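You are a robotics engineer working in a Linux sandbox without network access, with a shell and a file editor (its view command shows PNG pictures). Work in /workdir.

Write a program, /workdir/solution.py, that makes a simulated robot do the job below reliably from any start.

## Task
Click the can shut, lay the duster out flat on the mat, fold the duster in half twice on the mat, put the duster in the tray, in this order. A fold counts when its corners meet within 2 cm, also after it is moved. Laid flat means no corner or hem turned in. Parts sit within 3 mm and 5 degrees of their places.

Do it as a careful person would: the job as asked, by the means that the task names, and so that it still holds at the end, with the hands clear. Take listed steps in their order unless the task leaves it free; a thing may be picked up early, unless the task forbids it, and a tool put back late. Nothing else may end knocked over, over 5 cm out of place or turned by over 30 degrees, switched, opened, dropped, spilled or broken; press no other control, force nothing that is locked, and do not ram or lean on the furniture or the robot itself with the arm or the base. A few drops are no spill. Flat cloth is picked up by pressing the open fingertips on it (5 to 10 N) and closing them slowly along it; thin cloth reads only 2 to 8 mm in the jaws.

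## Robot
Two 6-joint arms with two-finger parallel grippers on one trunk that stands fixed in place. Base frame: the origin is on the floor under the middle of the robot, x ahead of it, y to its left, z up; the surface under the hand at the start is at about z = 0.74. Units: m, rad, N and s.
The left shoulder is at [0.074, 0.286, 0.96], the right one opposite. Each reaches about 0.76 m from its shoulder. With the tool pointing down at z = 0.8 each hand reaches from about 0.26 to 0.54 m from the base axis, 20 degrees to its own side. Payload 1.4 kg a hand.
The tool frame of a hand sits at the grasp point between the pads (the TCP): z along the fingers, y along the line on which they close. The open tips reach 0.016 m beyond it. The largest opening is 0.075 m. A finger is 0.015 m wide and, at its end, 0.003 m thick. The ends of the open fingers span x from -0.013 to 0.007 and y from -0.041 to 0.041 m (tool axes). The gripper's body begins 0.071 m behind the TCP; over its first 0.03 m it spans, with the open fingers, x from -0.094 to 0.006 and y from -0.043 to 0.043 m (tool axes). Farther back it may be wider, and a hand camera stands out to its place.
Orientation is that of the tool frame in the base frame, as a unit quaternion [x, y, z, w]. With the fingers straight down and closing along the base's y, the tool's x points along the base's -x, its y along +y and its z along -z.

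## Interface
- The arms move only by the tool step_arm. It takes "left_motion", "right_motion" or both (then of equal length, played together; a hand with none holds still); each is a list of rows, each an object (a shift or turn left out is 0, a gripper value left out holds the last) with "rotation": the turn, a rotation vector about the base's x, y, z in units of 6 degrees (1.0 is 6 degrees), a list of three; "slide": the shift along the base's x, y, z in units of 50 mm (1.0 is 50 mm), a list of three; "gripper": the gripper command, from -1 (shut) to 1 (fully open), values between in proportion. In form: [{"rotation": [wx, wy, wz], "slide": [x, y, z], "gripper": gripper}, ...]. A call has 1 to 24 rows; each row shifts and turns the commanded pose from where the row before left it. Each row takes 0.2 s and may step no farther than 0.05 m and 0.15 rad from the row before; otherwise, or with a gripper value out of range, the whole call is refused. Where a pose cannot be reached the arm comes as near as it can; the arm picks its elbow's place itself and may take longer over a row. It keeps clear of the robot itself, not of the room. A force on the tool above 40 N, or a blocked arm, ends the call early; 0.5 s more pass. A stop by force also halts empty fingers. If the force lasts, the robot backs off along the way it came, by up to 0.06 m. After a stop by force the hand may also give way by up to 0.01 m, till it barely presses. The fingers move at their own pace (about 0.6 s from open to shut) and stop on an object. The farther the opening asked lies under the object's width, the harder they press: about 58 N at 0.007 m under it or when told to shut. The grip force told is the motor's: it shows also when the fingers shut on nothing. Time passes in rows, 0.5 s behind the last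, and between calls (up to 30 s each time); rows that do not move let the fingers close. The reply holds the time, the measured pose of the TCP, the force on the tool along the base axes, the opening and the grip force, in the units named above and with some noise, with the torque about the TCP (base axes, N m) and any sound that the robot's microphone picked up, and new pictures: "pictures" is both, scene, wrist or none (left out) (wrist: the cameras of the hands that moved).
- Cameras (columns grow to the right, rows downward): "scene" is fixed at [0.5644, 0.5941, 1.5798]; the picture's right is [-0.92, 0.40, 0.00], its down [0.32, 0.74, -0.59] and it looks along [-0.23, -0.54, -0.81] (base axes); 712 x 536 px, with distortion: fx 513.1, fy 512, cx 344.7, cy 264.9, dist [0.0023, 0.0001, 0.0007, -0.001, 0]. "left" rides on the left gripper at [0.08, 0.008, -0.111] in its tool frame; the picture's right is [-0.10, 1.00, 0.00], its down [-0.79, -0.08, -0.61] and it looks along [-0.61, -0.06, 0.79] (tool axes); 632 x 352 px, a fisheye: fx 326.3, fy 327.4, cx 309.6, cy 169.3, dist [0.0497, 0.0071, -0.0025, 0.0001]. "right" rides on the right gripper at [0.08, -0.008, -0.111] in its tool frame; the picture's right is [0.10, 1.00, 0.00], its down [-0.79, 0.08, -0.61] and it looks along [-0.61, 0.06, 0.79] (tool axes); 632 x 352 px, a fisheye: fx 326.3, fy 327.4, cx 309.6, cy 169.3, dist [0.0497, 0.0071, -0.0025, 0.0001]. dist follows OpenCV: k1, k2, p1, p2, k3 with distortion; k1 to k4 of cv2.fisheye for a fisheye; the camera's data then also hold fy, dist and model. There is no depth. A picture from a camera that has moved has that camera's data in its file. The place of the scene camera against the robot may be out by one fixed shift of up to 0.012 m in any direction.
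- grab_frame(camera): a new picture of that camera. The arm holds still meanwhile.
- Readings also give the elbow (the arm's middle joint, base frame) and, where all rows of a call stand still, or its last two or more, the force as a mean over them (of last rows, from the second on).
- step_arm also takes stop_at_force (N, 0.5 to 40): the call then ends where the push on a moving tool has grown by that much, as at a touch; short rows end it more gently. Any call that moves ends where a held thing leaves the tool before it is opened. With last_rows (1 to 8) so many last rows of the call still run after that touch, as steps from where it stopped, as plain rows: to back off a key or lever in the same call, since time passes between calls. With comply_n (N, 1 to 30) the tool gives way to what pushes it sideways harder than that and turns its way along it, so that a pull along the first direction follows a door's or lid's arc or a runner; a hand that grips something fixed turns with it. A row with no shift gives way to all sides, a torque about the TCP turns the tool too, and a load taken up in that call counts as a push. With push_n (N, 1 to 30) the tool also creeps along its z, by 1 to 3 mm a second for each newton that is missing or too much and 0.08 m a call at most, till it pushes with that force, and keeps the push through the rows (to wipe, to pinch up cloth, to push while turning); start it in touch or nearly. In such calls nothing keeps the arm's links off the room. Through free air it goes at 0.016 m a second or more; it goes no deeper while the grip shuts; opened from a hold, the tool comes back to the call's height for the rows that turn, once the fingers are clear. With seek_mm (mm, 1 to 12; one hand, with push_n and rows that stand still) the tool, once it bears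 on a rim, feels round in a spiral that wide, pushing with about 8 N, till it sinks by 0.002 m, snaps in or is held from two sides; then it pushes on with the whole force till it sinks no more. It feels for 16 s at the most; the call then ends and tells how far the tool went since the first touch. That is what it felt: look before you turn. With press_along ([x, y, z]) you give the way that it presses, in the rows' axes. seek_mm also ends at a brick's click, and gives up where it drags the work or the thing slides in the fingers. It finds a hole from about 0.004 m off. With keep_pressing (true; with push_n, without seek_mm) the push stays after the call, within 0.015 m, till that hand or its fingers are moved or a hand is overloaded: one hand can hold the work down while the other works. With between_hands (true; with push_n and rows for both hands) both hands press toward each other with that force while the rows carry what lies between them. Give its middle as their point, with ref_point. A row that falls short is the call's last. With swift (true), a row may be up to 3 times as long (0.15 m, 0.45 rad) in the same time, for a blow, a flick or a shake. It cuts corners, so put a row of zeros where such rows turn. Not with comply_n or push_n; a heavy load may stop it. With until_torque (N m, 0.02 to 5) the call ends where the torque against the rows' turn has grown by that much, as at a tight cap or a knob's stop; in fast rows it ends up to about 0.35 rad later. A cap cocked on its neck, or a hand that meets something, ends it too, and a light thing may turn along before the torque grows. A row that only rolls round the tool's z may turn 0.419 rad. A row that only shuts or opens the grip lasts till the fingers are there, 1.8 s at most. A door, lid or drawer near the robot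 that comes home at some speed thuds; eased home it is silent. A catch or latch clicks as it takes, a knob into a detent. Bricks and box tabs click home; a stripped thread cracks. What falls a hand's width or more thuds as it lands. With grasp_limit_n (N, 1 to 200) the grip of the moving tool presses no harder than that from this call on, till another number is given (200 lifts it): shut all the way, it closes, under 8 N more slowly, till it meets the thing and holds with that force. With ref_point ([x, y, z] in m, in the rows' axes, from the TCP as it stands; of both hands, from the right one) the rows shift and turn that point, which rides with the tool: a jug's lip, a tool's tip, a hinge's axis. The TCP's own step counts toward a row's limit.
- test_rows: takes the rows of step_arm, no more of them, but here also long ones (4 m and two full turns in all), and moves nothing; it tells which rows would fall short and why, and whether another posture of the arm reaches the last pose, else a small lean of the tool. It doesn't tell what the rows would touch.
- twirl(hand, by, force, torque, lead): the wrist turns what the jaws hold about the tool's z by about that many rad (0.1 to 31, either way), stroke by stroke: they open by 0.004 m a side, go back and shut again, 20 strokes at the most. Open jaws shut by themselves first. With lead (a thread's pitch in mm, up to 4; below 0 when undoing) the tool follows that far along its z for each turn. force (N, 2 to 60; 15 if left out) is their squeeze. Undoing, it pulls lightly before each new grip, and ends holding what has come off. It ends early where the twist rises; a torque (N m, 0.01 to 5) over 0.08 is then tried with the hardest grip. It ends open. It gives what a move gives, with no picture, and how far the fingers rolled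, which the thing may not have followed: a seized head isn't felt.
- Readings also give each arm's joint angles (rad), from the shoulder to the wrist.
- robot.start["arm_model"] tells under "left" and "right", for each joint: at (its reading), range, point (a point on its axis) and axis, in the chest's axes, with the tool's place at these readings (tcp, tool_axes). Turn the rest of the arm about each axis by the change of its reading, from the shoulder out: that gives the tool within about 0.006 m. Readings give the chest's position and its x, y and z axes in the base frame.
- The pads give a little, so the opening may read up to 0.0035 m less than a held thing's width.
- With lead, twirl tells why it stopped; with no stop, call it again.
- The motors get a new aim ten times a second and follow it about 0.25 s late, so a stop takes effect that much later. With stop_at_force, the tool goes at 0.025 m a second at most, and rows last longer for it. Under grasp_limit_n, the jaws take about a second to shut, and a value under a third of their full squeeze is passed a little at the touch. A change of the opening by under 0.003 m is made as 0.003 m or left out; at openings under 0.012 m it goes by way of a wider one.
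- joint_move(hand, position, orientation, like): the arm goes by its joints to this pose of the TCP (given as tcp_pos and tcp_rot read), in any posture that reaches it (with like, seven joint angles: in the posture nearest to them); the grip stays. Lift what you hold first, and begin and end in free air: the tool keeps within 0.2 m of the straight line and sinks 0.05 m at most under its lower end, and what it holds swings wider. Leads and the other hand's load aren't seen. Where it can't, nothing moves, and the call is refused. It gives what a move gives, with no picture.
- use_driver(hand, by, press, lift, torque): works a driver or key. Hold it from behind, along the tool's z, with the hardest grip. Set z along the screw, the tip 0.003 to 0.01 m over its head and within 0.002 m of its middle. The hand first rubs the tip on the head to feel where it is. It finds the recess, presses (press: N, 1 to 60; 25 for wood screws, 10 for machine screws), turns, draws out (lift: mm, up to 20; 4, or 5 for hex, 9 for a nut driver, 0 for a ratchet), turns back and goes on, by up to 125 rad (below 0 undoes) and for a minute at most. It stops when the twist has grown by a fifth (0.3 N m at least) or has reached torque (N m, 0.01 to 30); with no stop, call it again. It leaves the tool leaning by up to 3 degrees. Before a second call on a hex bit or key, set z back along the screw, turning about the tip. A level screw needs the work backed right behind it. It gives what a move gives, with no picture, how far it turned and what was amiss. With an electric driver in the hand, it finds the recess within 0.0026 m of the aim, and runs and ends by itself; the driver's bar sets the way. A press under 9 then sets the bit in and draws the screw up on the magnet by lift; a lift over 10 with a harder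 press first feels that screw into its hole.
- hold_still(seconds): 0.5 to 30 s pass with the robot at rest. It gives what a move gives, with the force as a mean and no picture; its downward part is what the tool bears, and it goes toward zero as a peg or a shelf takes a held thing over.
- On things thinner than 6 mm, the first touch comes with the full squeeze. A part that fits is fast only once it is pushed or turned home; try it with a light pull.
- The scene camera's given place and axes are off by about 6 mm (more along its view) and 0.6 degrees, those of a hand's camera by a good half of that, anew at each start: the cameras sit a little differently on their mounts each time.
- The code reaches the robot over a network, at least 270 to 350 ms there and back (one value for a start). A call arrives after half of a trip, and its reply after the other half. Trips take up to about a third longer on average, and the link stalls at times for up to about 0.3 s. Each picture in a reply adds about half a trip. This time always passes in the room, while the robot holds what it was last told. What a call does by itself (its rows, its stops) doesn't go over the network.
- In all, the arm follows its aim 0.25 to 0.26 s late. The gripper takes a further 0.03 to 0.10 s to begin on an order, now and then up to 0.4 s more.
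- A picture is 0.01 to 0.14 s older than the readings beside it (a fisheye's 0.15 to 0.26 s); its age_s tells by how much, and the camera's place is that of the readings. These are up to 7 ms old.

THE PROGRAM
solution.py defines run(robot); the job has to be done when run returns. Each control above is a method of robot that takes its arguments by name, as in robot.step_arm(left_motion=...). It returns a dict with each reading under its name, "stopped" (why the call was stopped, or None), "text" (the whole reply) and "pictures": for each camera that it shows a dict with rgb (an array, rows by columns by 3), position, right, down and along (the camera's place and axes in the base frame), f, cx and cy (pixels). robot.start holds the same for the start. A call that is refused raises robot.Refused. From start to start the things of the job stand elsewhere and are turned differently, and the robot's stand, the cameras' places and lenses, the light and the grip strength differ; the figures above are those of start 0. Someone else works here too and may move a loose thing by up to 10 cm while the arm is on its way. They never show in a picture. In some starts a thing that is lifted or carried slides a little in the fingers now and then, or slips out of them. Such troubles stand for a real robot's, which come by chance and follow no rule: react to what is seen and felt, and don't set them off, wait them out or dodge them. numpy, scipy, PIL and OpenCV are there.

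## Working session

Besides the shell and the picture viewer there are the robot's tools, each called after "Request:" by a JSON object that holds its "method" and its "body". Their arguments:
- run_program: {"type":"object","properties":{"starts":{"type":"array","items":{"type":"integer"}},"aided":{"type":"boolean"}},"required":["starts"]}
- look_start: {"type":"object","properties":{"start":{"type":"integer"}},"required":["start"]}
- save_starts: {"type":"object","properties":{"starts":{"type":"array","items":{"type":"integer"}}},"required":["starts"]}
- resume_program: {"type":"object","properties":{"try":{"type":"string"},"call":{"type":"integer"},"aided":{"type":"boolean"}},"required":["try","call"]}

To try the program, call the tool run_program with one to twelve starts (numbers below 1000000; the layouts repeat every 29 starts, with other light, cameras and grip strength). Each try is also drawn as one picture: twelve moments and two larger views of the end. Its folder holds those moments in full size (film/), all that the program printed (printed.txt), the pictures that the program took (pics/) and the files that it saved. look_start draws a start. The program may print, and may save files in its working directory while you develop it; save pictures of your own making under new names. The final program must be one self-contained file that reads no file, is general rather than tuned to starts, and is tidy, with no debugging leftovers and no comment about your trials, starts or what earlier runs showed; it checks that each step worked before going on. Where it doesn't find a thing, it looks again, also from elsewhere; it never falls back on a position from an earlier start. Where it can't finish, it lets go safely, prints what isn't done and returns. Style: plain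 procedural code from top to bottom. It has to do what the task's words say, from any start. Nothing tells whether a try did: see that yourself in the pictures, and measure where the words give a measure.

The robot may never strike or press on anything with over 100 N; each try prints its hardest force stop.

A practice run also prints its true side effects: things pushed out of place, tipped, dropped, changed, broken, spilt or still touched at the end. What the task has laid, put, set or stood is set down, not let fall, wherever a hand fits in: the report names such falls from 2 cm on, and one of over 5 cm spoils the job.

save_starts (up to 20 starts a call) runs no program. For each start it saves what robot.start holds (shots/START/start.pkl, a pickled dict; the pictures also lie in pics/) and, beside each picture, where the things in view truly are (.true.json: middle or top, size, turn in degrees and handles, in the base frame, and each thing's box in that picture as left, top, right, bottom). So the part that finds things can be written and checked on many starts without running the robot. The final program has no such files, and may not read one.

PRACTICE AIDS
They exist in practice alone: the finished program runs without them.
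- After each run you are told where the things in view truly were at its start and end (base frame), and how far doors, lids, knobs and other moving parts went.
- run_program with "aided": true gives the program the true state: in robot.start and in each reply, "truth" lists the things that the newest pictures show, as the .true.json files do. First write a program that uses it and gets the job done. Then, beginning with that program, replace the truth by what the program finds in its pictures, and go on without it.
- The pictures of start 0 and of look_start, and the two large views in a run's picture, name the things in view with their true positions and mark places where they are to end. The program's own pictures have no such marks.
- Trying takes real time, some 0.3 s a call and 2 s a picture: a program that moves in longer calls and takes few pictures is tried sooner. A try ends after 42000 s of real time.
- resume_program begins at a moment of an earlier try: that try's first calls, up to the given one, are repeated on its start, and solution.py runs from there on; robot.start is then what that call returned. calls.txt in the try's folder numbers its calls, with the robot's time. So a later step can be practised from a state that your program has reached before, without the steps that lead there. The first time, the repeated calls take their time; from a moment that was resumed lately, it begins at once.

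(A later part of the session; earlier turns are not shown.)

```bash
cd /workdir/dev && cat main.py && cat e51.py && cat m.sh m2.sh mk.sh && cat dbg2.py
```

```text
# ---------------------------------------------------------------- the job

STEPS = ("click the can shut", "lay the duster out flat", "fold the duster in half twice", "put the duster in the tray")


def fold_and_stow():
    """One go at the duster, from however it lies. The number of steps that are done is kept up to date."""
    S["done"], four = 1, lay_flat()
    mark("flat %s" % bool(four)) #dbg
    if four is None:
        return
    S["done"] = 2
    clear_mat()
    strip = fold_once(four)
    mark("once") #dbg
    if strip is None or not fold_again(strip):
        return
    for attempt in range(3):
        four = square_corners(find_duster()[0])
        if four is None or not corners_meet(four):
            S["done"] = 2
            return
        S["done"], four = 3, square_corners(find_duster()[0]) or four
        mark("twice") #dbg
        if stow(four, attempt):
            mark("stowed") #dbg
            S["done"] = 4 if lies_in_tray() else 2
            return


def do_job():
    if not (survey() and close_can()):
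        return
    mark("can") #dbg
    S["done"] = 1
    for attempt in range(10):
        S["meet"] = 0.0185
        if S["reply"]["time"] > LIMIT: break #dbg
        slide_can()
        park()
        clear_mat()
        mark("tray") #dbg
        if "tray" in S:
            fold_and_stow()
        set_down()
        if S["done"] == len(STEPS):
            break
    if "tray_home" in S and not move_tray(lambda tray: S["tray_home"], np.zeros((0, 3)), 0.015):
        print("The tray is not back where it stood.")
    pairs("home") #dbg


def run(robot):
    begin(robot)
    setup() #dbg
    try:
        do_job()
    except robot.Refused as refusal:
        print("The robot refused a move:", refusal)
        for hand in HANDS:
            restart(hand)
        if S["done"] == 0 and "lid_from" in S:
            put_lid_down("right")
        set_down()
    missing = STEPS[S["done"]:]
    print("Not done: " + ", ".join(missing) + "." if missing else "The job is done.")
V={}; LIMIT=700
def setup(): V.update(high=(0.05,0.075)[startno()%2]); print(V)
#!/bin/bash
cd /workdir/dev; ./mk.sh core.py things.py can.py tray.py see.py cloth.py fold.py main.py dbg.py "$@"
python3 und.py
#!/bin/bash
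cd /workdir/dev; ./mk.sh core.py things.py can.py tray.py see.py cloth.py fold.py main.py dbg2.py
python3 und.py
#!/bin/bash
cd /workdir/dev; cat "$@" > ../solution.py; python3 - <<'P'
import ast,builtins,collections
src=open('/workdir/solution.py').read(); t=ast.parse(src)
c=collections.Counter(n.name for n in t.body if isinstance(n,ast.FunctionDef))
print('dups',[k for k,v in c.items() if v>1])
g={}; exec(src,g)
import symtable
def walk(s):
    for y in s.get_symbols():
        if y.is_global() and y.is_referenced() and y.get_name() not in g and not hasattr(builtins,y.get_name()): print('undefined',y.get_name(),'in',s.get_name())
        if s.get_type()=='function' and y.is_local() and y.get_name() in c: print('shadow',y.get_name(),'in',s.get_name())
    for k in s.get_children(): walk(k)
walk(symtable.symtable(src,'s','exec'))
P
import sys, pickle, builtins
np.set_printoptions(precision=3, suppress=True, linewidth=170)
def print(*a,file=None):
    if file is not None: return builtins.print(*a,file=file)
    if str(a[0]).startswith(('The ','Not ')): builtins.print(*a)
    with open('notes.txt','a') as out: builtins.print(*a,file=out)
_play=play
def play(paths,widths=None,**o):
    ok=_play(paths,widths,**o); r=S['reply']; f=sys._getframe(1); names=[]
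    while f and len(names)<3:
        if f.f_code.co_name not in ('move','shift','grip','<genexpr>'): names.append(f.f_code.co_name)
        f=f.f_back
    with open('log.txt','a') as out:
        print('%.0f'%r['time'],'<'.join(names[:2]),*['%s %s d%s y%.0f p%.0f r%.1f f%s o%.1f'%(h[0],np.round((pose(h)[0]-TABLE*UP)*1000).astype(int),np.round((aim(h)[0]-pose(h)[0])*1000).astype(int),heading(pose(h)[1][:,1])-90,np.degrees(np.arcsin(-pose(h)[1][2,0])),np.degrees(np.arcsin(pose(h)[1][2,1])),np.round(r[h+'_wrist_force']).astype(int),opening(h)*1000) for h in paths],'STOP '+r['stopped'][:110] if r['stopped'] else '',r.get('heard') or '',file=out)
    return ok
LAST=[]; COUNT=[0]; DBG=[]
_look=look
def look():
    LAST[:]=[_look()]; return LAST[0]
def shot(tag):
    v=LAST[0]; size=315; c=S['mat'][:2]+[-0.01,0.03]; g=np.linspace(0.25,-0.25,size); X,Y=np.meshgrid(c[0]+g,c[1]+g,indexing='ij')
    px=project(v,np.c_[X.ravel(),Y.ravel(),np.full(X.size,TABLE+0.003)]).reshape(size,size,2); COUNT[0]+=1
    cv2.imwrite('s%03d_%s.jpg'%(COUNT[0],tag.strip().replace(' ','_').replace('?','')),sample(v['rgb'],px)[:,:,::-1]); return COUNT[0]
def report(tag):
    if 'truly' in tag: print('#%d t=%.0f'%(shot(tag),S['reply']['time']))
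pairs=report
def mark(tag):
    print('== %s t=%.0f'%(tag,S['reply']['time'])); pickle.dump({k: v for k, v in S.items() if k not in ("robot", "reply")}, open("state.pkl", "wb"))
def film(hand,tag): pass
def side_truth(*a): return np.zeros(2)
def keep_view(v, hand, tag, tip, gap, inward, level):
    tag='tray' if level>0.01 else 'twice' if level>0.005 else 'once'; COUNT[0]+=1; print(' gap %s %.0f e%d'%(tag,gap*1000,DBG[4] if DBG else -1))
    cv2.imwrite('w%03d_%s.jpg'%(COUNT[0],tag),v['rgb'][::-1,::-1,::-1])
V={}; LIMIT=5000
def setup(): pass
def show(*a): pass
```

```bash
cd /workdir/dev && cat core.py
```

```text
import cv2
import numpy as np
from scipy.optimize import least_squares
from scipy.spatial.transform import Rotation

HANDS = ("left", "right")
SIDE = {"left": 1.0, "right": -1.0}
OTHER = {"left": "right", "right": "left"}
UP = np.array([0.0, 0.0, 1.0])
TABLE = 0.74
OPEN = 0.075
DOWN_TOOL = np.diag([-1.0, 1.0, -1.0])
TIP = np.array([0.003, 0.0, 0.016])
ERROR_TERMS = 24

S = {}


# ---------------------------------------------------------------- geometry

def unit(v):
    v = np.asarray(v, float)
    return v / (np.linalg.norm(v) + 1e-12)


def length(v):
    return float(np.linalg.norm(v))


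def rot(v):
    return cv2.Rodrigues(np.asarray(v, float))[0]


def rotvec(R):
    return Rotation.from_matrix(R).as_rotvec()


def heading(v):
    return float(np.degrees(np.arctan2(v[1], v[0])))


def direction(degrees):
    return np.array([np.cos(np.radians(degrees)), np.sin(np.radians(degrees))])


def wrap(degrees, period=360.0):
    return (degrees + period / 2) % period - period / 2


def above(xy, level):
    return np.array([xy[0], xy[1], TABLE + level])


# ---------------------------------------------------------------- arm model

def tool(yaw, pitch=0.0):
    """Fingers down, turned by yaw and leaning forward by pitch (degrees)."""
    return rot([0, 0, np.radians(yaw)]) @ rot([0, -np.radians(pitch), 0]) @ DOWN_TOOL


def shoulder(hand):
    return np.array([0.06, 0.3 * SIDE[hand], 0.96])


def arm_chain(hand, p, R):
    """Joint points and axes for a TCP pose, and how far it is from the arm's limits."""
    upper, fore = 0.264, 0.2523
    wrist = p - 0.044 * R[:, 0] - 0.1663 * R[:, 2]
    w = wrist - shoulder(hand)
    Z = rot([0, 0, np.arctan2(w[1], w[0])])
    M = Z.T @ R @ DOWN_TOOL
    pitch, side, roll = np.arctan2(M[0, 2], M[2, 2]), -np.arcsin(np.clip(M[1, 2], -1, 1)), np.arctan2(M[1, 0], M[1, 1])
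    x, z = np.hypot(w[0], w[1]) - 0.02 + 0.074 * np.sin(pitch), w[2] + 0.074 * np.cos(pitch)
    span = np.hypot(x, z)
    bend = np.arccos(np.clip((span ** 2 - upper ** 2 - fore ** 2) / (2 * upper * fore), -1, 1))
    lift = np.arctan2(x, z) - np.arctan2(fore * np.sin(bend), upper + fore * np.cos(bend))
    elbow = bend + 0.2402
    room = min((upper + fore - span) * 8, 3.054 - elbow, 1.536 - abs(pitch + np.pi - lift - elbow),
               1.536 - abs(side), 2.059 - abs(roll), lift + 1.2)
    P = Z @ rot([0, pitch, 0])
    top = shoulder(hand) + 0.02 * Z[:, 0]
    points = [shoulder(hand), top, top + upper * Z @ [np.sin(lift), 0, np.cos(lift)], wrist + 0.074 * P[:, 2], wrist, wrist]
    return np.array(points), np.array([UP, Z[:, 1], Z[:, 1], Z[:, 1], P[:, 0], R[:, 2]]), room


def error_basis(hand, p, R):
    """Turn and shift of the tool for each kind of error: joint zeros, mounts, sag and link lengths."""
    points, axes, _ = arm_chain(hand, p, R)
    joint = np.c_[axes, np.cross(axes, p - points)]
    load = np.sum(axes * np.cross(p - 0.04 * R[:, 0] - 0.13 * R[:, 2] - points, -UP), axis=1)
    eye, none = np.eye(3), np.zeros((3, 3))
    links = np.diff(points[1:5], axis=0)
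    return np.vstack([0.03 * joint,
                      0.012 * np.c_[eye, np.cross(eye, p - points[0])][:2], 0.007 * np.c_[none, eye],
                      0.008 * np.c_[R.T, none], 0.005 * np.c_[none, R.T],
                      0.1 * (joint * load[:, None])[1:5],
                      0.003 * np.c_[none, links / np.linalg.norm(links, axis=1, keepdims=True)]]).T


def read_pose(hand, reply=None):
    reply = reply or S["reply"]
    return np.array(reply[hand + "_tcp_pos"], float), Rotation.from_quat(reply[hand + "_tcp_rot"]).as_matrix()


def to_true(hand, p, R):
    """Where the fingertips truly are when the arm reads this pose."""
    e = error_basis(hand, p, R) @ S["error"][hand]
    R = rot(e[:3]) @ R
    return p + e[3:] + R @ (TIP + S["tip"][hand]), R


def to_read(hand, tip, R):
    p, Q = tip - R @ TIP, R
    for _ in range(3):
        e = error_basis(hand, p, Q) @ S["error"][hand]
        p, Q = tip - e[3:] - R @ (TIP + S["tip"][hand]), rot(-e[:3]) @ R
    return p, Q


def pose(hand):
    return to_true(hand, *read_pose(hand))


def aim(hand):
    return to_true(hand, *S["aim"][hand])


def hand_points(tip, R, width):
    """Points on the fingers, the gripper's body and, last, the camera."""
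    fingers = [(x, side * (width / 2 + 0.003 + 0.27 * s), -s) for s in (0, 0.015, 0.03, 0.05, 0.07) for side in (-1, 1)
               for x in (0.004, -0.006 - 0.45 * s, -0.016 - 0.9 * s)]
    body = [(x, y, -s) for x in (0.005, -0.045, -0.097) for y in (-0.05, 0, 0.05) for s in (0.087, 0.13, 0.18)]
    return tip + np.array(fingers + body + [(0.04, 0, -0.135), (0.08, 0, -0.121)]) @ R.T


def clearance(points, posts):
    """The least distance from points to upright posts given by their tops."""
    d = points[:, None] - posts[None]
    d[..., 2] = np.maximum(d[..., 2], 0)
    return float(np.sqrt((d ** 2).sum(2).min())) if len(posts) else 1.0


def margin(hand, tip, R):
    """How easily a pose is reached: below 0 not at all, from 0.2 on freely. The robot's own beam and post count."""
    p, Q = to_read(hand, np.asarray(tip, float), R)
    points = hand_points(p + Q @ TIP, Q, OPEN)
    beam = np.maximum(points[:, 0] - 0.172, points[:, 2] - 0.86).min()
    post = length((points[-1] - shoulder(hand))[:2]) - 0.095
    return min(arm_chain(hand, p, Q)[2], 16 * beam, 16 * post)


def easiest(hand, tip, turns):
    """The first of these turns that the arm reaches with ease, or else the best."""
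    tip, best = np.asarray(tip, float), None
    for R in turns:
        room = min(margin(hand, tip, R), 0.2)
        if best is None or room > best[0]:
            best = room, R
        if room >= 0.2:
            break
    return tip, best[1]


def posed(hand, tip, yaw, lean=0.0, most=35.0):
    """A pose at this point with both fingertips level, leaning as nearly as it can by lean."""
    return easiest(hand, tip, (tool(yaw, pitch) for pitch in sorted(np.arange(-20, most + 0.1, 2.5), key=lambda pitch: abs(pitch - lean))))


def reaching(hand, tip, R):
    """A pose at this point, turned like R but leaning away from the shoulder as far as the arm needs."""
    outward = heading(tip - shoulder(hand))
    return easiest(hand, tip, (tool(outward, tilt) @ tool(outward).T @ R for tilt in np.arange(0, 70, 2.5)))


# ---------------------------------------------------------------- motion

def line(hand, start, goal, step=0.03, rows=None):
    """Poses along a straight way; the wrist rolls the way round that it can."""
    (p0, R0), (p1, R1) = start, goal
    y0, y1 = (heading(p - shoulder(hand)) + wrap(heading(R[:, 1]) - 90 - heading(p - shoulder(hand))) for p, R in (start, goal))
    L0, L1 = tool(y0).T @ R0, tool(y1).T @ R1
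    lean = rotvec(L1 @ L0.T)
    rows = rows or max(1, int(np.ceil(max(length(p1 - p0) / step, np.hypot(length(lean), np.radians(y1 - y0)) / 0.13))))
    return [(p0 + (p1 - p0) * t, tool(y0 + (y1 - y0) * t) @ rot(lean * t) @ L0) for t in np.arange(1, rows + 1) / rows]


def next_row(hand, goal):
    """The row that leads to a pose (None: the last one). Friction holds each joint back, so each is sent a little farther."""
    (p0, R0), (sent, turned) = S["aim"][hand], S["sent"][hand]
    p, R = S["aim"][hand] = (p0, R0) if goal is None else to_read(hand, *goal)
    points, axes, _ = arm_chain(hand, p, R)
    J = np.c_[axes, np.cross(axes, p - points)].T
    turning = np.linalg.lstsq(J, np.r_[rotvec(R @ R0.T), p - p0], rcond=1e-3)[0]
    slack = np.array([0.004, 0.047 * length((points[4] - points[0])[:2]), 0.012, 0.01, 0.01, 0.01])
    S["lead"][hand] = np.clip(S["lead"][hand] + 6 * (turning - np.clip(turning, -0.001, 0.001)), -slack, slack)
    lead = J @ S["lead"][hand]
    slide, turn = p + lead[3:] - sent, rotvec(rot(lead[:3]) @ R @ turned.T)
    share = 1 / max(1, length(slide) / 0.0495, length(turn) / 0.148)
    S["sent"][hand] = sent + share * slide, rot(share * turn) @ turned
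    return {"slide": (share * slide / 0.05).tolist(), "rotation": (share * turn / np.radians(6)).tolist()}


def restart(hand):
    """Go on from the pose that the arm reads."""
    S["aim"][hand], S["sent"][hand], S["lead"][hand], S["pressed"][hand] = read_pose(hand), read_pose(hand), np.zeros(6), np.inf


def rebase(hand, change):
    """Take it that the arm's aim has moved unseen, as it does in pressing."""
    for key in ("aim", "sent"):
        S[key][hand] = S[key][hand][0] + change, S[key][hand][1]


def play(paths, widths=None, **options):
    """Send true fingertip poses, one a row (None holds still), with the openings wanted in each row."""
    widths, count = widths or {}, max(len(path) for path in paths.values())
    for first in range(0, count, 24):
        motions, last = {}, min(count, first + 24)
        for hand, path in paths.items():
            rows = motions[hand + "_motion"] = [next_row(hand, path[k] if k < len(path) else None) for k in range(first, last)]
            for row, width in zip(rows, np.atleast_1d(widths.get(hand, []))[first:]):
                row["gripper"] = float(np.clip(2 * width / OPEN - 1, -1, 1))
        S["reply"] = S["robot"].step_arm(**motions, **{k: v for k, v in options.items() if k != "pictures" or last == count})
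        S["heard"] += str(S["reply"].get("heard") or "")
        cut_short = S["reply"]["stopped"] or "hand out of reach" in S["reply"]["text"]
        for hand in paths:
            z, aimed = read_pose(hand)[0][2], S["aim"][hand][0][2]
            if cut_short:
                restart(hand)
            elif "push_n" in options:
                rebase(hand, (z - options["push_n"] / 500 - aimed) * UP)
                S["pressed"][hand] = z
            elif z > S["pressed"][hand] + 0.006:
                rebase(hand, (z - aimed) * UP)
                S["pressed"][hand] = np.inf
        if cut_short:
            return False
    return True


def move(goals, step=0.04, widths=None, rest=0, **options):
    """Straight lines to the goals, all hands arriving together."""
    starts = {hand: aim(hand) for hand in goals}
    rows = max(len(line(hand, starts[hand], goals[hand], step)) for hand in goals)
    return play({hand: line(hand, starts[hand], goals[hand], rows=rows) + [None] * rest for hand in goals}, widths, **options)


def shift(hands, offset, step=0.03, **options):
    return move({hand: (aim(hand)[0] + offset, aim(hand)[1]) for hand in hands}, step, **options)


def grip(hands, widths, **options):
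    return play({hand: [None] * len(widths) for hand in hands}, {hand: widths for hand in hands}, **options)


def press(hands, width, rows, **options):
    """Press the fingertips down. The first row takes up the joints' slack, or the tips would slide outward."""
    return play({hand: [(aim(hand)[0] - 0.005 * UP, aim(hand)[1])] + [None] * rows for hand in hands}, {hand: width for hand in hands}, **options)


def opening(hand):
    return S["reply"][hand + "_opening"]


def height(hand):
    return pose(hand)[0][2] - TABLE


def blocked(hand):
    """Whether something holds the hand up."""
    return aim(hand)[0][2] - pose(hand)[0][2] < -0.022 or S["reply"][hand + "_wrist_force"][2] > 16


def settle(goals, tolerance=0.002, tries=3, loose=0.008):
    """Correct the hands till they read at these poses."""
    def worst():
        return max(length(p - pose(hand)[0]) + 0.06 * length(rotvec(R @ pose(hand)[1].T)) for hand, (p, R) in goals.items())

    for _ in range(tries):
        if not tolerance < worst() < 0.045 or any(map(blocked, goals)):
            break
        if not move({hand: (aim(hand)[0] + p - pose(hand)[0], R @ pose(hand)[1].T @ aim(hand)[1]) for hand, (p, R) in goals.items()}, 0.012, rest=1):
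            return False
    with open("settle.txt", "a") as out: out.write("%s %d %.1f %.1f\n" % (sys._getframe(1).f_code.co_name, _, worst() * 1000, tolerance * 1000)) #dbg
    return worst() < loose


def lower(hand, p, R, **options):
    """Come down the last few centimetres onto a point, straight from above."""
    return (margin(hand, p, R) > 0.05 and move({hand: (p + 0.02 * UP, R)}, 0.015, rest=1, **options)
            and settle({hand: (p + 0.018 * UP, R)}, 0.006, 2, loose=0.015) and not blocked(hand)
            and shift([hand], p + 0.002 * UP - pose(hand)[0], 0.006, rest=1) and settle({hand: (p, R)}))


def travel(goals, level=0.12, widths=None, **options):
    """Go to the goals over the top of everything on the table."""
    paths = {}
    for hand, (p, R) in goals.items():
        here = aim(hand)
        rise, over = (reaching(hand, above(q, level), Q) if q[2] < TABLE + level - 0.01 else (q, Q) for q, Q in (here, (p, R)))
        across = [q if margin(hand, *q) > 0.08 else reaching(hand, *q) for q in line(hand, rise, over, 0.045)]
        paths[hand] = line(hand, here, rise, 0.035) + across + line(hand, across[-1], (p, R), 0.025) + [None] * 2
    arrived = play(paths, widths, **options)
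    for hand in goals:
        off = read_pose(hand)[0] - S["aim"][hand][0]
        if length(off) > 0.012:
            rebase(hand, off)
    return arrived


def shut(hands, rows=3, **options):
    """Close the fingers; true if each hand then holds something."""
    grip(hands, list(np.linspace(max(map(opening, hands)), 0, rows + 1)[1:]), **options)
    for _ in range(3):
        if S["reply"]["stopped"]:
            grip(hands, [0], **options)
    return holding(hands)


def holding(hands):
    return all(0.0003 < opening(hand) < 0.018 for hand in hands)


# ---------------------------------------------------------------- cameras

def lens(cam):
    return np.array([cam["f"], cam.get("fy", cam["f"])]), np.array([cam["cx"], cam["cy"]]), np.array(cam.get("dist", [0.0] * 5), float)


def rays(cam, pixels):
    """Unit rays through pixels, in the camera's own axes."""
    f, centre, dist = lens(cam)
    m = (np.asarray(pixels, float).reshape(-1, 2) - centre) / f
    if cam.get("model") == "fisheye":
        bent = angle = np.linalg.norm(m, axis=1) + 1e-9
        for _ in range(6):
            angle = bent / np.polyval(np.r_[dist[3::-1], 1], angle ** 2)
        return np.c_[m * (np.sin(angle) / bent)[:, None], np.cos(angle)]
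    d = np.c_[cv2.undistortPoints(m[:, None], np.eye(3), dist)[:, 0], np.ones(len(m))] if len(m) else np.zeros((0, 3))
    return d / np.linalg.norm(d, axis=1, keepdims=True)


def pixels_of(cam, d):
    """Pixels of directions given in the camera's own axes."""
    f, centre, dist = lens(cam)
    if cam.get("model") == "fisheye":
        r = np.hypot(d[:, 0], d[:, 1]) + 1e-12
        angle = np.minimum(np.arctan2(r, d[:, 2]), 1.6)
        return d[:, :2] * (angle * np.polyval(np.r_[dist[3::-1], 1], angle ** 2) / r)[:, None] * f + centre
    x, y = np.clip(d[:, :2] / np.maximum(d[:, 2:], 1e-3), -2, 2).T
    r2 = x * x + y * y
    k = 1 + dist[0] * r2 + dist[1] * r2 ** 2 + dist[4] * r2 ** 3
    return np.c_[x * k + 2 * dist[2] * x * y + dist[3] * (r2 + 2 * x * x),
                 y * k + 2 * dist[3] * x * y + dist[2] * (r2 + 2 * y * y)] * f + centre


def camera_pose(view, e=None):
    """The camera's true place and axes."""
    if e is None:
        e = view["basis"] @ S["error"][view["name"]]
    E = rot(e[:3])
    return view["pivot"] + e[3:] + E @ (view["position"] - view["pivot"]), E @ view["axes"]


def project(view, points):
    place, axes = camera_pose(view)
    return pixels_of(view, (np.asarray(points, float).reshape(-1, 3) - place) @ axes)


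def on_plane(view, pixels, level=0.0):
    """Where pixels lie on a level plane at this height over the table."""
    place, axes = camera_pose(view)
    d = rays(view, pixels) @ axes.T
    return place[:2] + d[:, :2] * ((TABLE + level - place[2]) / np.minimum(d[:, 2], -0.02))[:, None]


def sample(image, pixels):
    q = np.asarray(pixels, np.float32)
    flat = q.reshape(len(q), -1, 2)
    return cv2.remap(image, flat, None, cv2.INTER_LINEAR, borderMode=cv2.BORDER_REPLICATE).reshape(q.shape[:-1] + image.shape[2:])


def make_view(name, reply, picture):
    """A picture with what is needed to place it, in white-balanced log colours."""
    view = dict(picture, name=name, position=np.array(picture["position"], float))
    u, _, vt = np.linalg.svd(np.array([picture["right"], picture["down"], picture["along"]], float).T)
    view["axes"] = u @ vt
    if name == "scene":
        view["pivot"], view["basis"] = view["position"], np.diag([0.01] * 3 + [0.01] * 3)
    else:
        view["pivot"], view["tool"] = read_pose(name, reply)
        view["basis"], view["opening"] = error_basis(name, view["pivot"], view["tool"]), reply[name + "_opening"]
    x = cv2.GaussianBlur(picture["rgb"].astype(np.float32), (0, 0), 0.8) + 4
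    top = x.max(2)
    pale = (x.min(2) > 0.75 * top) & (top > np.percentile(top, 60)) & (top < 250)
    if name not in S["white"] and pale.sum() > 2000:
        S["white"][name] = np.median(x[pale], axis=0)
    white = S["white"].get(name, np.ones(3, np.float32))
    view["log"] = np.log(x * (white.mean() / white)).astype(np.float32)
    return view


def colour(log, name):
    r, g, b = log.transpose(2, 0, 1)
    if name == "green":
        return (g - r > 0.3) & (g - b > 0.08)
    if name == "greenish":
        return (g - r > 0.08) & (g - b > 0.06)
    if name == "wax":
        return (r - b > 0.2) & (r - g > -0.05) & (r - g < 0.6) & (g - b > 0.12)
    if name == "blue":
        return (b - r > 0.55) & (b - g > 0.35)
    return (r - b > 0.33) & ((r - g > 0.03) | (r > 5.45)) & (r - g < 0.6) & (g - b > 0.17)


def overhead(view, centre, half, level, cell):
    """The picture spread on a level plane: the places of the cells, their colours and which of them it covers."""
    steps = np.arange(-half, half, cell)
    grid = np.stack(np.meshgrid(steps, steps, indexing="ij"), -1) + centre[:2]
    pixels = project(view, np.c_[grid.reshape(-1, 2), np.full(len(steps) ** 2, TABLE + level)]).reshape(grid.shape)
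    return grid, sample(view["log"], pixels), np.all((pixels > 1) & (pixels < np.array(view["log"].shape[1::-1]) - 2), axis=-1)


def blobs(mask, smallest):
    """The connected parts of a mask, largest first."""
    count, labels, stats, _ = cv2.connectedComponentsWithStats(mask.astype(np.uint8))
    return [labels == i for i in np.argsort(-stats[1:, 4]) + 1 if stats[i, 4] >= smallest]


def tidy(mask, size=3):
    return cv2.morphologyEx(mask.astype(np.uint8), cv2.MORPH_OPEN, np.ones((size, size), np.uint8)) > 0


def outline(mask):
    """Border pixels of a mask, and the outward direction at each."""
    contours, _ = cv2.findContours(mask.astype(np.uint8), cv2.RETR_LIST, cv2.CHAIN_APPROX_NONE)
    if not contours:
        return np.zeros((0, 2)), np.zeros((0, 2))
    p = np.vstack(contours)[:, 0]
    soft = cv2.GaussianBlur(mask.astype(np.float32), (0, 0), 2.5)
    n = -np.c_[cv2.Sobel(soft, -1, 1, 0)[p[:, 1], p[:, 0]], cv2.Sobel(soft, -1, 0, 1)[p[:, 1], p[:, 0]]]
    inside = (p.min(1) > 5) & (p[:, 0] < mask.shape[1] - 6) & (p[:, 1] < mask.shape[0] - 6)
    return p[inside].astype(float), (n / (np.linalg.norm(n, axis=1, keepdims=True) + 1e-9))[inside]


def table_border(view, mask):
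    """Exact pixels of a dark mask's border where the pale table lies behind it."""
    p, n = outline(mask)
    if not len(p):
        return p
    t = np.arange(-3, 5.1, 0.5)
    r, g, b = sample(view["log"], p[:, None] + n[:, None] * t[:, None]).transpose(2, 0, 1)
    good = (np.abs(r - g)[:, -1] < 0.1) & (np.abs(b - g)[:, -1] < 0.12) & (r[:, -1] - r[:, 0] > 0.7)
    v = np.exp(r)
    share = np.clip((v[:, -1:] - v) / (v[:, -1:] - v[:, :1] + 1e-6), 0, 1)
    return (p + n * (t[0] - 0.25 + 0.5 * share.sum(1))[:, None])[good]


# ---------------------------------------------------------------- calibration on the mat's edges

def mat_corners(mat=None):
    x, y, turn, a, b = S["mat"] if mat is None else mat
    return np.array([[a, b], [-a, b], [-a, -b], [a, -b]]) @ rot([0, 0, turn])[:2, :2].T + [x, y]


def mat_pixels(view):
    parts = blobs(tidy(colour(view["log"], "green"), 5), 600)
    if not parts:
        return np.zeros((0, 2))
    return table_border(view, np.any([m for m in parts if m.sum() > 0.2 * parts[0].sum()], axis=0))


def edge_misfit(view, x, sides=None):
    """Pixel distances from the seen mat edge to the model; x is the camera's error, then the mat."""
    place, axes = camera_pose(view, x[:6])
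    d = view["edge"] @ axes.T
    a = np.c_[mat_corners(x[6:]), np.full(4, TABLE)] - place
    b = np.roll(a, -1, axis=0)
    n = np.cross(a, b)
    n /= np.linalg.norm(n, axis=1, keepdims=True)
    off = d @ n.T
    if sides is None:
        a, b = (v / np.linalg.norm(v, axis=1, keepdims=True) for v in (a, b))
        beyond = np.maximum(0, np.maximum(-d @ np.cross(n, a).T, -d @ np.cross(b, n).T))
        sides = np.argmin(np.hypot(off, beyond), axis=1)
    return off[np.arange(len(d)), sides] * view["f"], sides


def calibrate(scales=(3.0, 1.5)):
    """Fit the mat, the scene camera and both arms' errors to all mat edges seen so far."""
    spans = {"scene": slice(5, 11), "left": slice(11, 11 + ERROR_TERMS), "right": slice(11 + ERROR_TERMS, None)}
    for scale in scales:
        x = np.r_[S["mat"], S["error"]["scene"], S["error"]["left"], S["error"]["right"]]
        prior = np.r_[np.full(5, 1 / 0.03 ** 2), np.ones(len(x) - 5)]
        H, g = np.diag(prior), prior * (x - np.r_[S["mat_seen"], np.zeros(len(x) - 5)])
        for view in S["edges"]:
            local = np.r_[view["basis"] @ S["error"][view["name"]], S["mat"]]
            r, sides = edge_misfit(view, local)
            J = np.array([edge_misfit(view, local + 1e-5 * e, sides)[0] - r for e in np.eye(11)]).T / 1e-5
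            A = np.zeros((len(r), len(x)))
            A[:, :5], A[:, spans[view["name"]]] = J[:, 6:], J[:, :6] @ view["basis"]
            w = (2.0 if view["name"] == "scene" else 0.25) / (1 + (r / scale) ** 2)
            H, g = H + A.T @ (A * w[:, None]), g + A.T @ (w * r)
        x -= np.linalg.solve(H, g)
        S["mat"] = x[:5]
        S["error"] = {name: x[span] for name, span in spans.items()}


def remember_edges(view):
    edge = mat_pixels(view)
    if len(edge) >= 40:
        edge = edge[np.linspace(0, len(edge) - 1, 200 if view["name"] == "scene" else 48).astype(int)]
        S["edges"].append(dict({k: view[k] for k in ("name", "position", "axes", "pivot", "basis", "f")}, edge=rays(view, edge)))


def views(learn=True):
    """The pictures of the last reply; the mat's edges in them refine the calibration."""
    found = {name: make_view(name, S["reply"], picture) for name, picture in S["reply"].get("pictures", {}).items()}
    if learn:
        for name in HANDS:
            if name in found:
                remember_edges(found[name])
        calibrate()
    return found


def parked(hand, swing=0.0):
    """The hand's pose at rest, swung outward round the shoulder by so many degrees."""
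    Z = rot([0, 0, np.radians(swing * SIDE[hand])])
    return shoulder(hand) + Z @ [0.16, 0.11 * SIDE[hand], 0.01], Z @ tool(20 * SIDE[hand])


def in_sight(hand, swing):
    """How many points of a parked arm stand between the scene camera and the work."""
    eye = np.array(S["robot"].start["pictures"]["scene"]["position"])
    sights = np.vstack([hand_points(*parked(hand, swing), OPEN), arm_chain(hand, *parked(hand, swing))[0][2:]]) - eye
    shadows = eye[:2] + sights[:, :2] * (TABLE - eye[2]) / np.minimum(sights[:, 2:], -0.01)
    return np.all(np.abs(shadows - [0.42, 0.1]) < [0.24, 0.4], axis=1).sum()


def picture_of(name):
    return make_view(name, S["reply"], S["robot"].grab_frame(camera=name)["pictures"][name])


def look():
    """A new scene picture; a parked arm that would hide the work swings aside for it."""
    arcs = {}
    for hand in HANDS:
        swing = min(range(0, 106, 15), key=lambda swing: in_sight(hand, swing) + swing / 8)
        if swing and length(aim(hand)[0] - parked(hand)[0]) < 0.05:
            arcs[hand] = [parked(hand, angle) for angle in range(0, swing + 1, 5)]
    if arcs:
        play({hand: arc + [None] * 2 for hand, arc in arcs.items()})
    view = picture_of("scene")
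    if arcs:
        play({hand: arc[::-1] for hand, arc in arcs.items()})
    return view


def find_fingertips(hand, shots):
    """How far the fingertips lie from where the hand's camera expects them."""
    view = shots[0]
    bright = np.max([2.5 * np.exp(v["log"].max(2)) - 1.5 * np.exp(v["log"].min(2)) for v in shots], axis=0)

    def expected(offset):
        tips = view["pivot"] + (offset + [[0.0065, -0.0388, 0.0135], [0.0065, 0.0388, 0.0135]]) @ view["tool"].T
        return pixels_of(view, (tips - view["position"]) @ view["axes"])

    seen = []
    for u, v in np.round(expected(np.zeros(3))).astype(int):
        patch = cv2.resize(bright[v - 30:v + 45, u - 30:u + 30], None, fx=4, fy=4, interpolation=cv2.INTER_LINEAR)
        dark = blobs(patch < 0.6 * np.percentile(patch, 5) + 0.4 * np.percentile(patch, 50), 1000)
        if not dark or dark[0][0].any():
            return np.zeros(3)
        rows, columns = np.nonzero(dark[0])
        seen.append([u - 30.4 + columns[rows < rows.min() + 8].mean() / 4, v - 30.4 + rows.min() / 4])
    fit = least_squares(lambda d: np.r_[(expected(d) - seen).ravel(), d / 0.008], np.zeros(3))
    return fit.x if length(fit.x) < 0.015 else np.zeros(3)


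def begin(robot):
    S.clear()
    S.update(robot=robot, done=0, reply=robot.start, edges=[], white={}, heard="", aim={}, sent={}, lead={}, pressed={},
             tip={hand: np.zeros(3) for hand in HANDS},
             error={"scene": np.zeros(6), "left": np.zeros(ERROR_TERMS), "right": np.zeros(ERROR_TERMS)})
    for hand in HANDS:
        restart(hand)


def find_mat(view):
    if len(mat_pixels(view)) < 200:
        return False
    points = on_plane(view, outline(blobs(tidy(colour(view["log"], "green"), 7), 1)[0])[0])
    centre, size, turn = cv2.minAreaRect(points.astype(np.float32))
    if abs(wrap(turn, 180)) > 45:
        size = size[::-1]
    S["mat"] = S["mat_seen"] = np.r_[centre, np.radians(wrap(turn, 90)), np.array(size) / 2]
    remember_edges(view)
    calibrate((30, 10, 3))
    return True


def park(hands=HANDS):
    """Bring the open hands out of the scene camera's way; an arm that is stuck draws back a little first."""
    for _ in range(3):
        if travel({hand: parked(hand) for hand in hands}, widths={hand: OPEN for hand in hands}):
            break
        for hand in hands:
            p, R = pose(hand)
            move({hand: reaching(hand, p + 0.04 * unit(above(shoulder(hand) + [0.25, 0, 0], 0.25) - p), R)})


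def survey():
    """Find the mat, then view it with both hands to learn where the arms truly are."""
    park()
    if not find_mat(look()):
        return False
    x, y = S["mat"][:2]
    shots = {hand: [] for hand in HANDS}
    plan = [((-0.20, 0.20, 0.22), 35, 0), ((-0.02, 0.20, 0.13), 75, 10), ((-0.17, 0.13, 0.11), 5, 15), ((-0.10, 0.17, 0.20), 45, 25)]
    for (dx, dy, level), yaw, pitch in plan:
        move({hand: posed(hand, above((max(x + dx, 0.23), y + dy * SIDE[hand]), level), -yaw * SIDE[hand], pitch) for hand in HANDS},
             0.048, rest=2, pictures="wrist")
        for hand, view in views(False).items():
            shots[hand].append(view)
            remember_edges(view)
    calibrate((40, 20, 10, 5, 3, 1.5, 1.5))
    for hand in HANDS:
        S["tip"][hand] = find_fingertips(hand, shots[hand])
    return True
```

```bash
cd /workdir/dev && ./m.sh e51.py; cat rel.py | head -60
```

```text
dups ['play', 'fold_once', 'report', 'pairs']
shadow cloth in layer_gap
undefined run {'refusal'}
import sys,glob,re,numpy as np
# rel.py RUN [starts]: corner offsets per stage, compact; order LR UR UL LL
for r in ['/workdir/runs/%s_start%s'%(sys.argv[1],s) for s in sys.argv[2:]] or sorted(glob.glob('/workdir/runs/%s_*'%sys.argv[1]),key=lambda r:int(r.split('start')[1])):
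    out=[]
    for l in open(r+'/notes.txt'):
        m=re.match(r'#(\d+) (\w+) ([\d.]+) (\[\[.*\]\])',l); l=l.rstrip()
        if m and m.group(2) not in ('truly','lifted','coming','released'):
            c=np.array(eval(m.group(4))); f=lambda v:'%d,%d,%d'%tuple(v); t=m.group(2)
            if t=='oncer': out.append('R '+f(c[1]-c[0]))
            elif t=='onmat': out.append('mat R '+f(c[1]-c[0])+' L '+f(c[2]-c[3]))
            elif t=='hang': out.append('h%d,%d,%d'%tuple(c[1:,2]-c[0,2]))
            elif t=='oncel': out.append('L '+f(c[2]-c[3]))
            else:
                d=c[:,None]-c[None]; out.append('%s %d/%d'%(t[:5],np.linalg.norm(d[...,:2],axis=2).max(),np.linalg.norm(d,axis=2).max())+(' ('+' '.join(f(v) for v in c[1:]-c[0])+')' if t not in ('scooped','raised','rim','down','home') else ''))
        elif l.startswith(' gap'): out[-1]+=re.sub(r' \(.*\)| e0$','',l).replace('gap ','g')
        elif l.startswith(' faces'): out.append('F'+l[7:])
        elif l.startswith(' scoop'): out.append('o'+l.split()[-1])
        elif l.startswith(' middle'): out.append('m%s%s/%s'%(l.split()[1],l.split()[3],l.split()[5]))
        elif l.startswith(' ridge'): out.append(re.sub(' +',' ',l[7:].replace('surplus ','s').replace('got ','@').replace('in ','i')).replace('[ ','['))
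        elif l.startswith(' behind') and float(l.split()[1])>0.3: out.append('BEHIND')
        elif l.startswith('== flat'): out.append('\n  '+l[3:].replace('True ',''))
        elif re.match('strip|square',l): out.append(l[:2]+str([round(float(x)*1000) for x in re.search(r'\[(.*?)\]',l).group(1).split()]).replace(' ',''))
        elif re.match(r'Not|The |{',l): out.append(l[:90] if l[0]=='{' else l[:15])
    print('---',r.split('start')[1],'|'.join(out))
```

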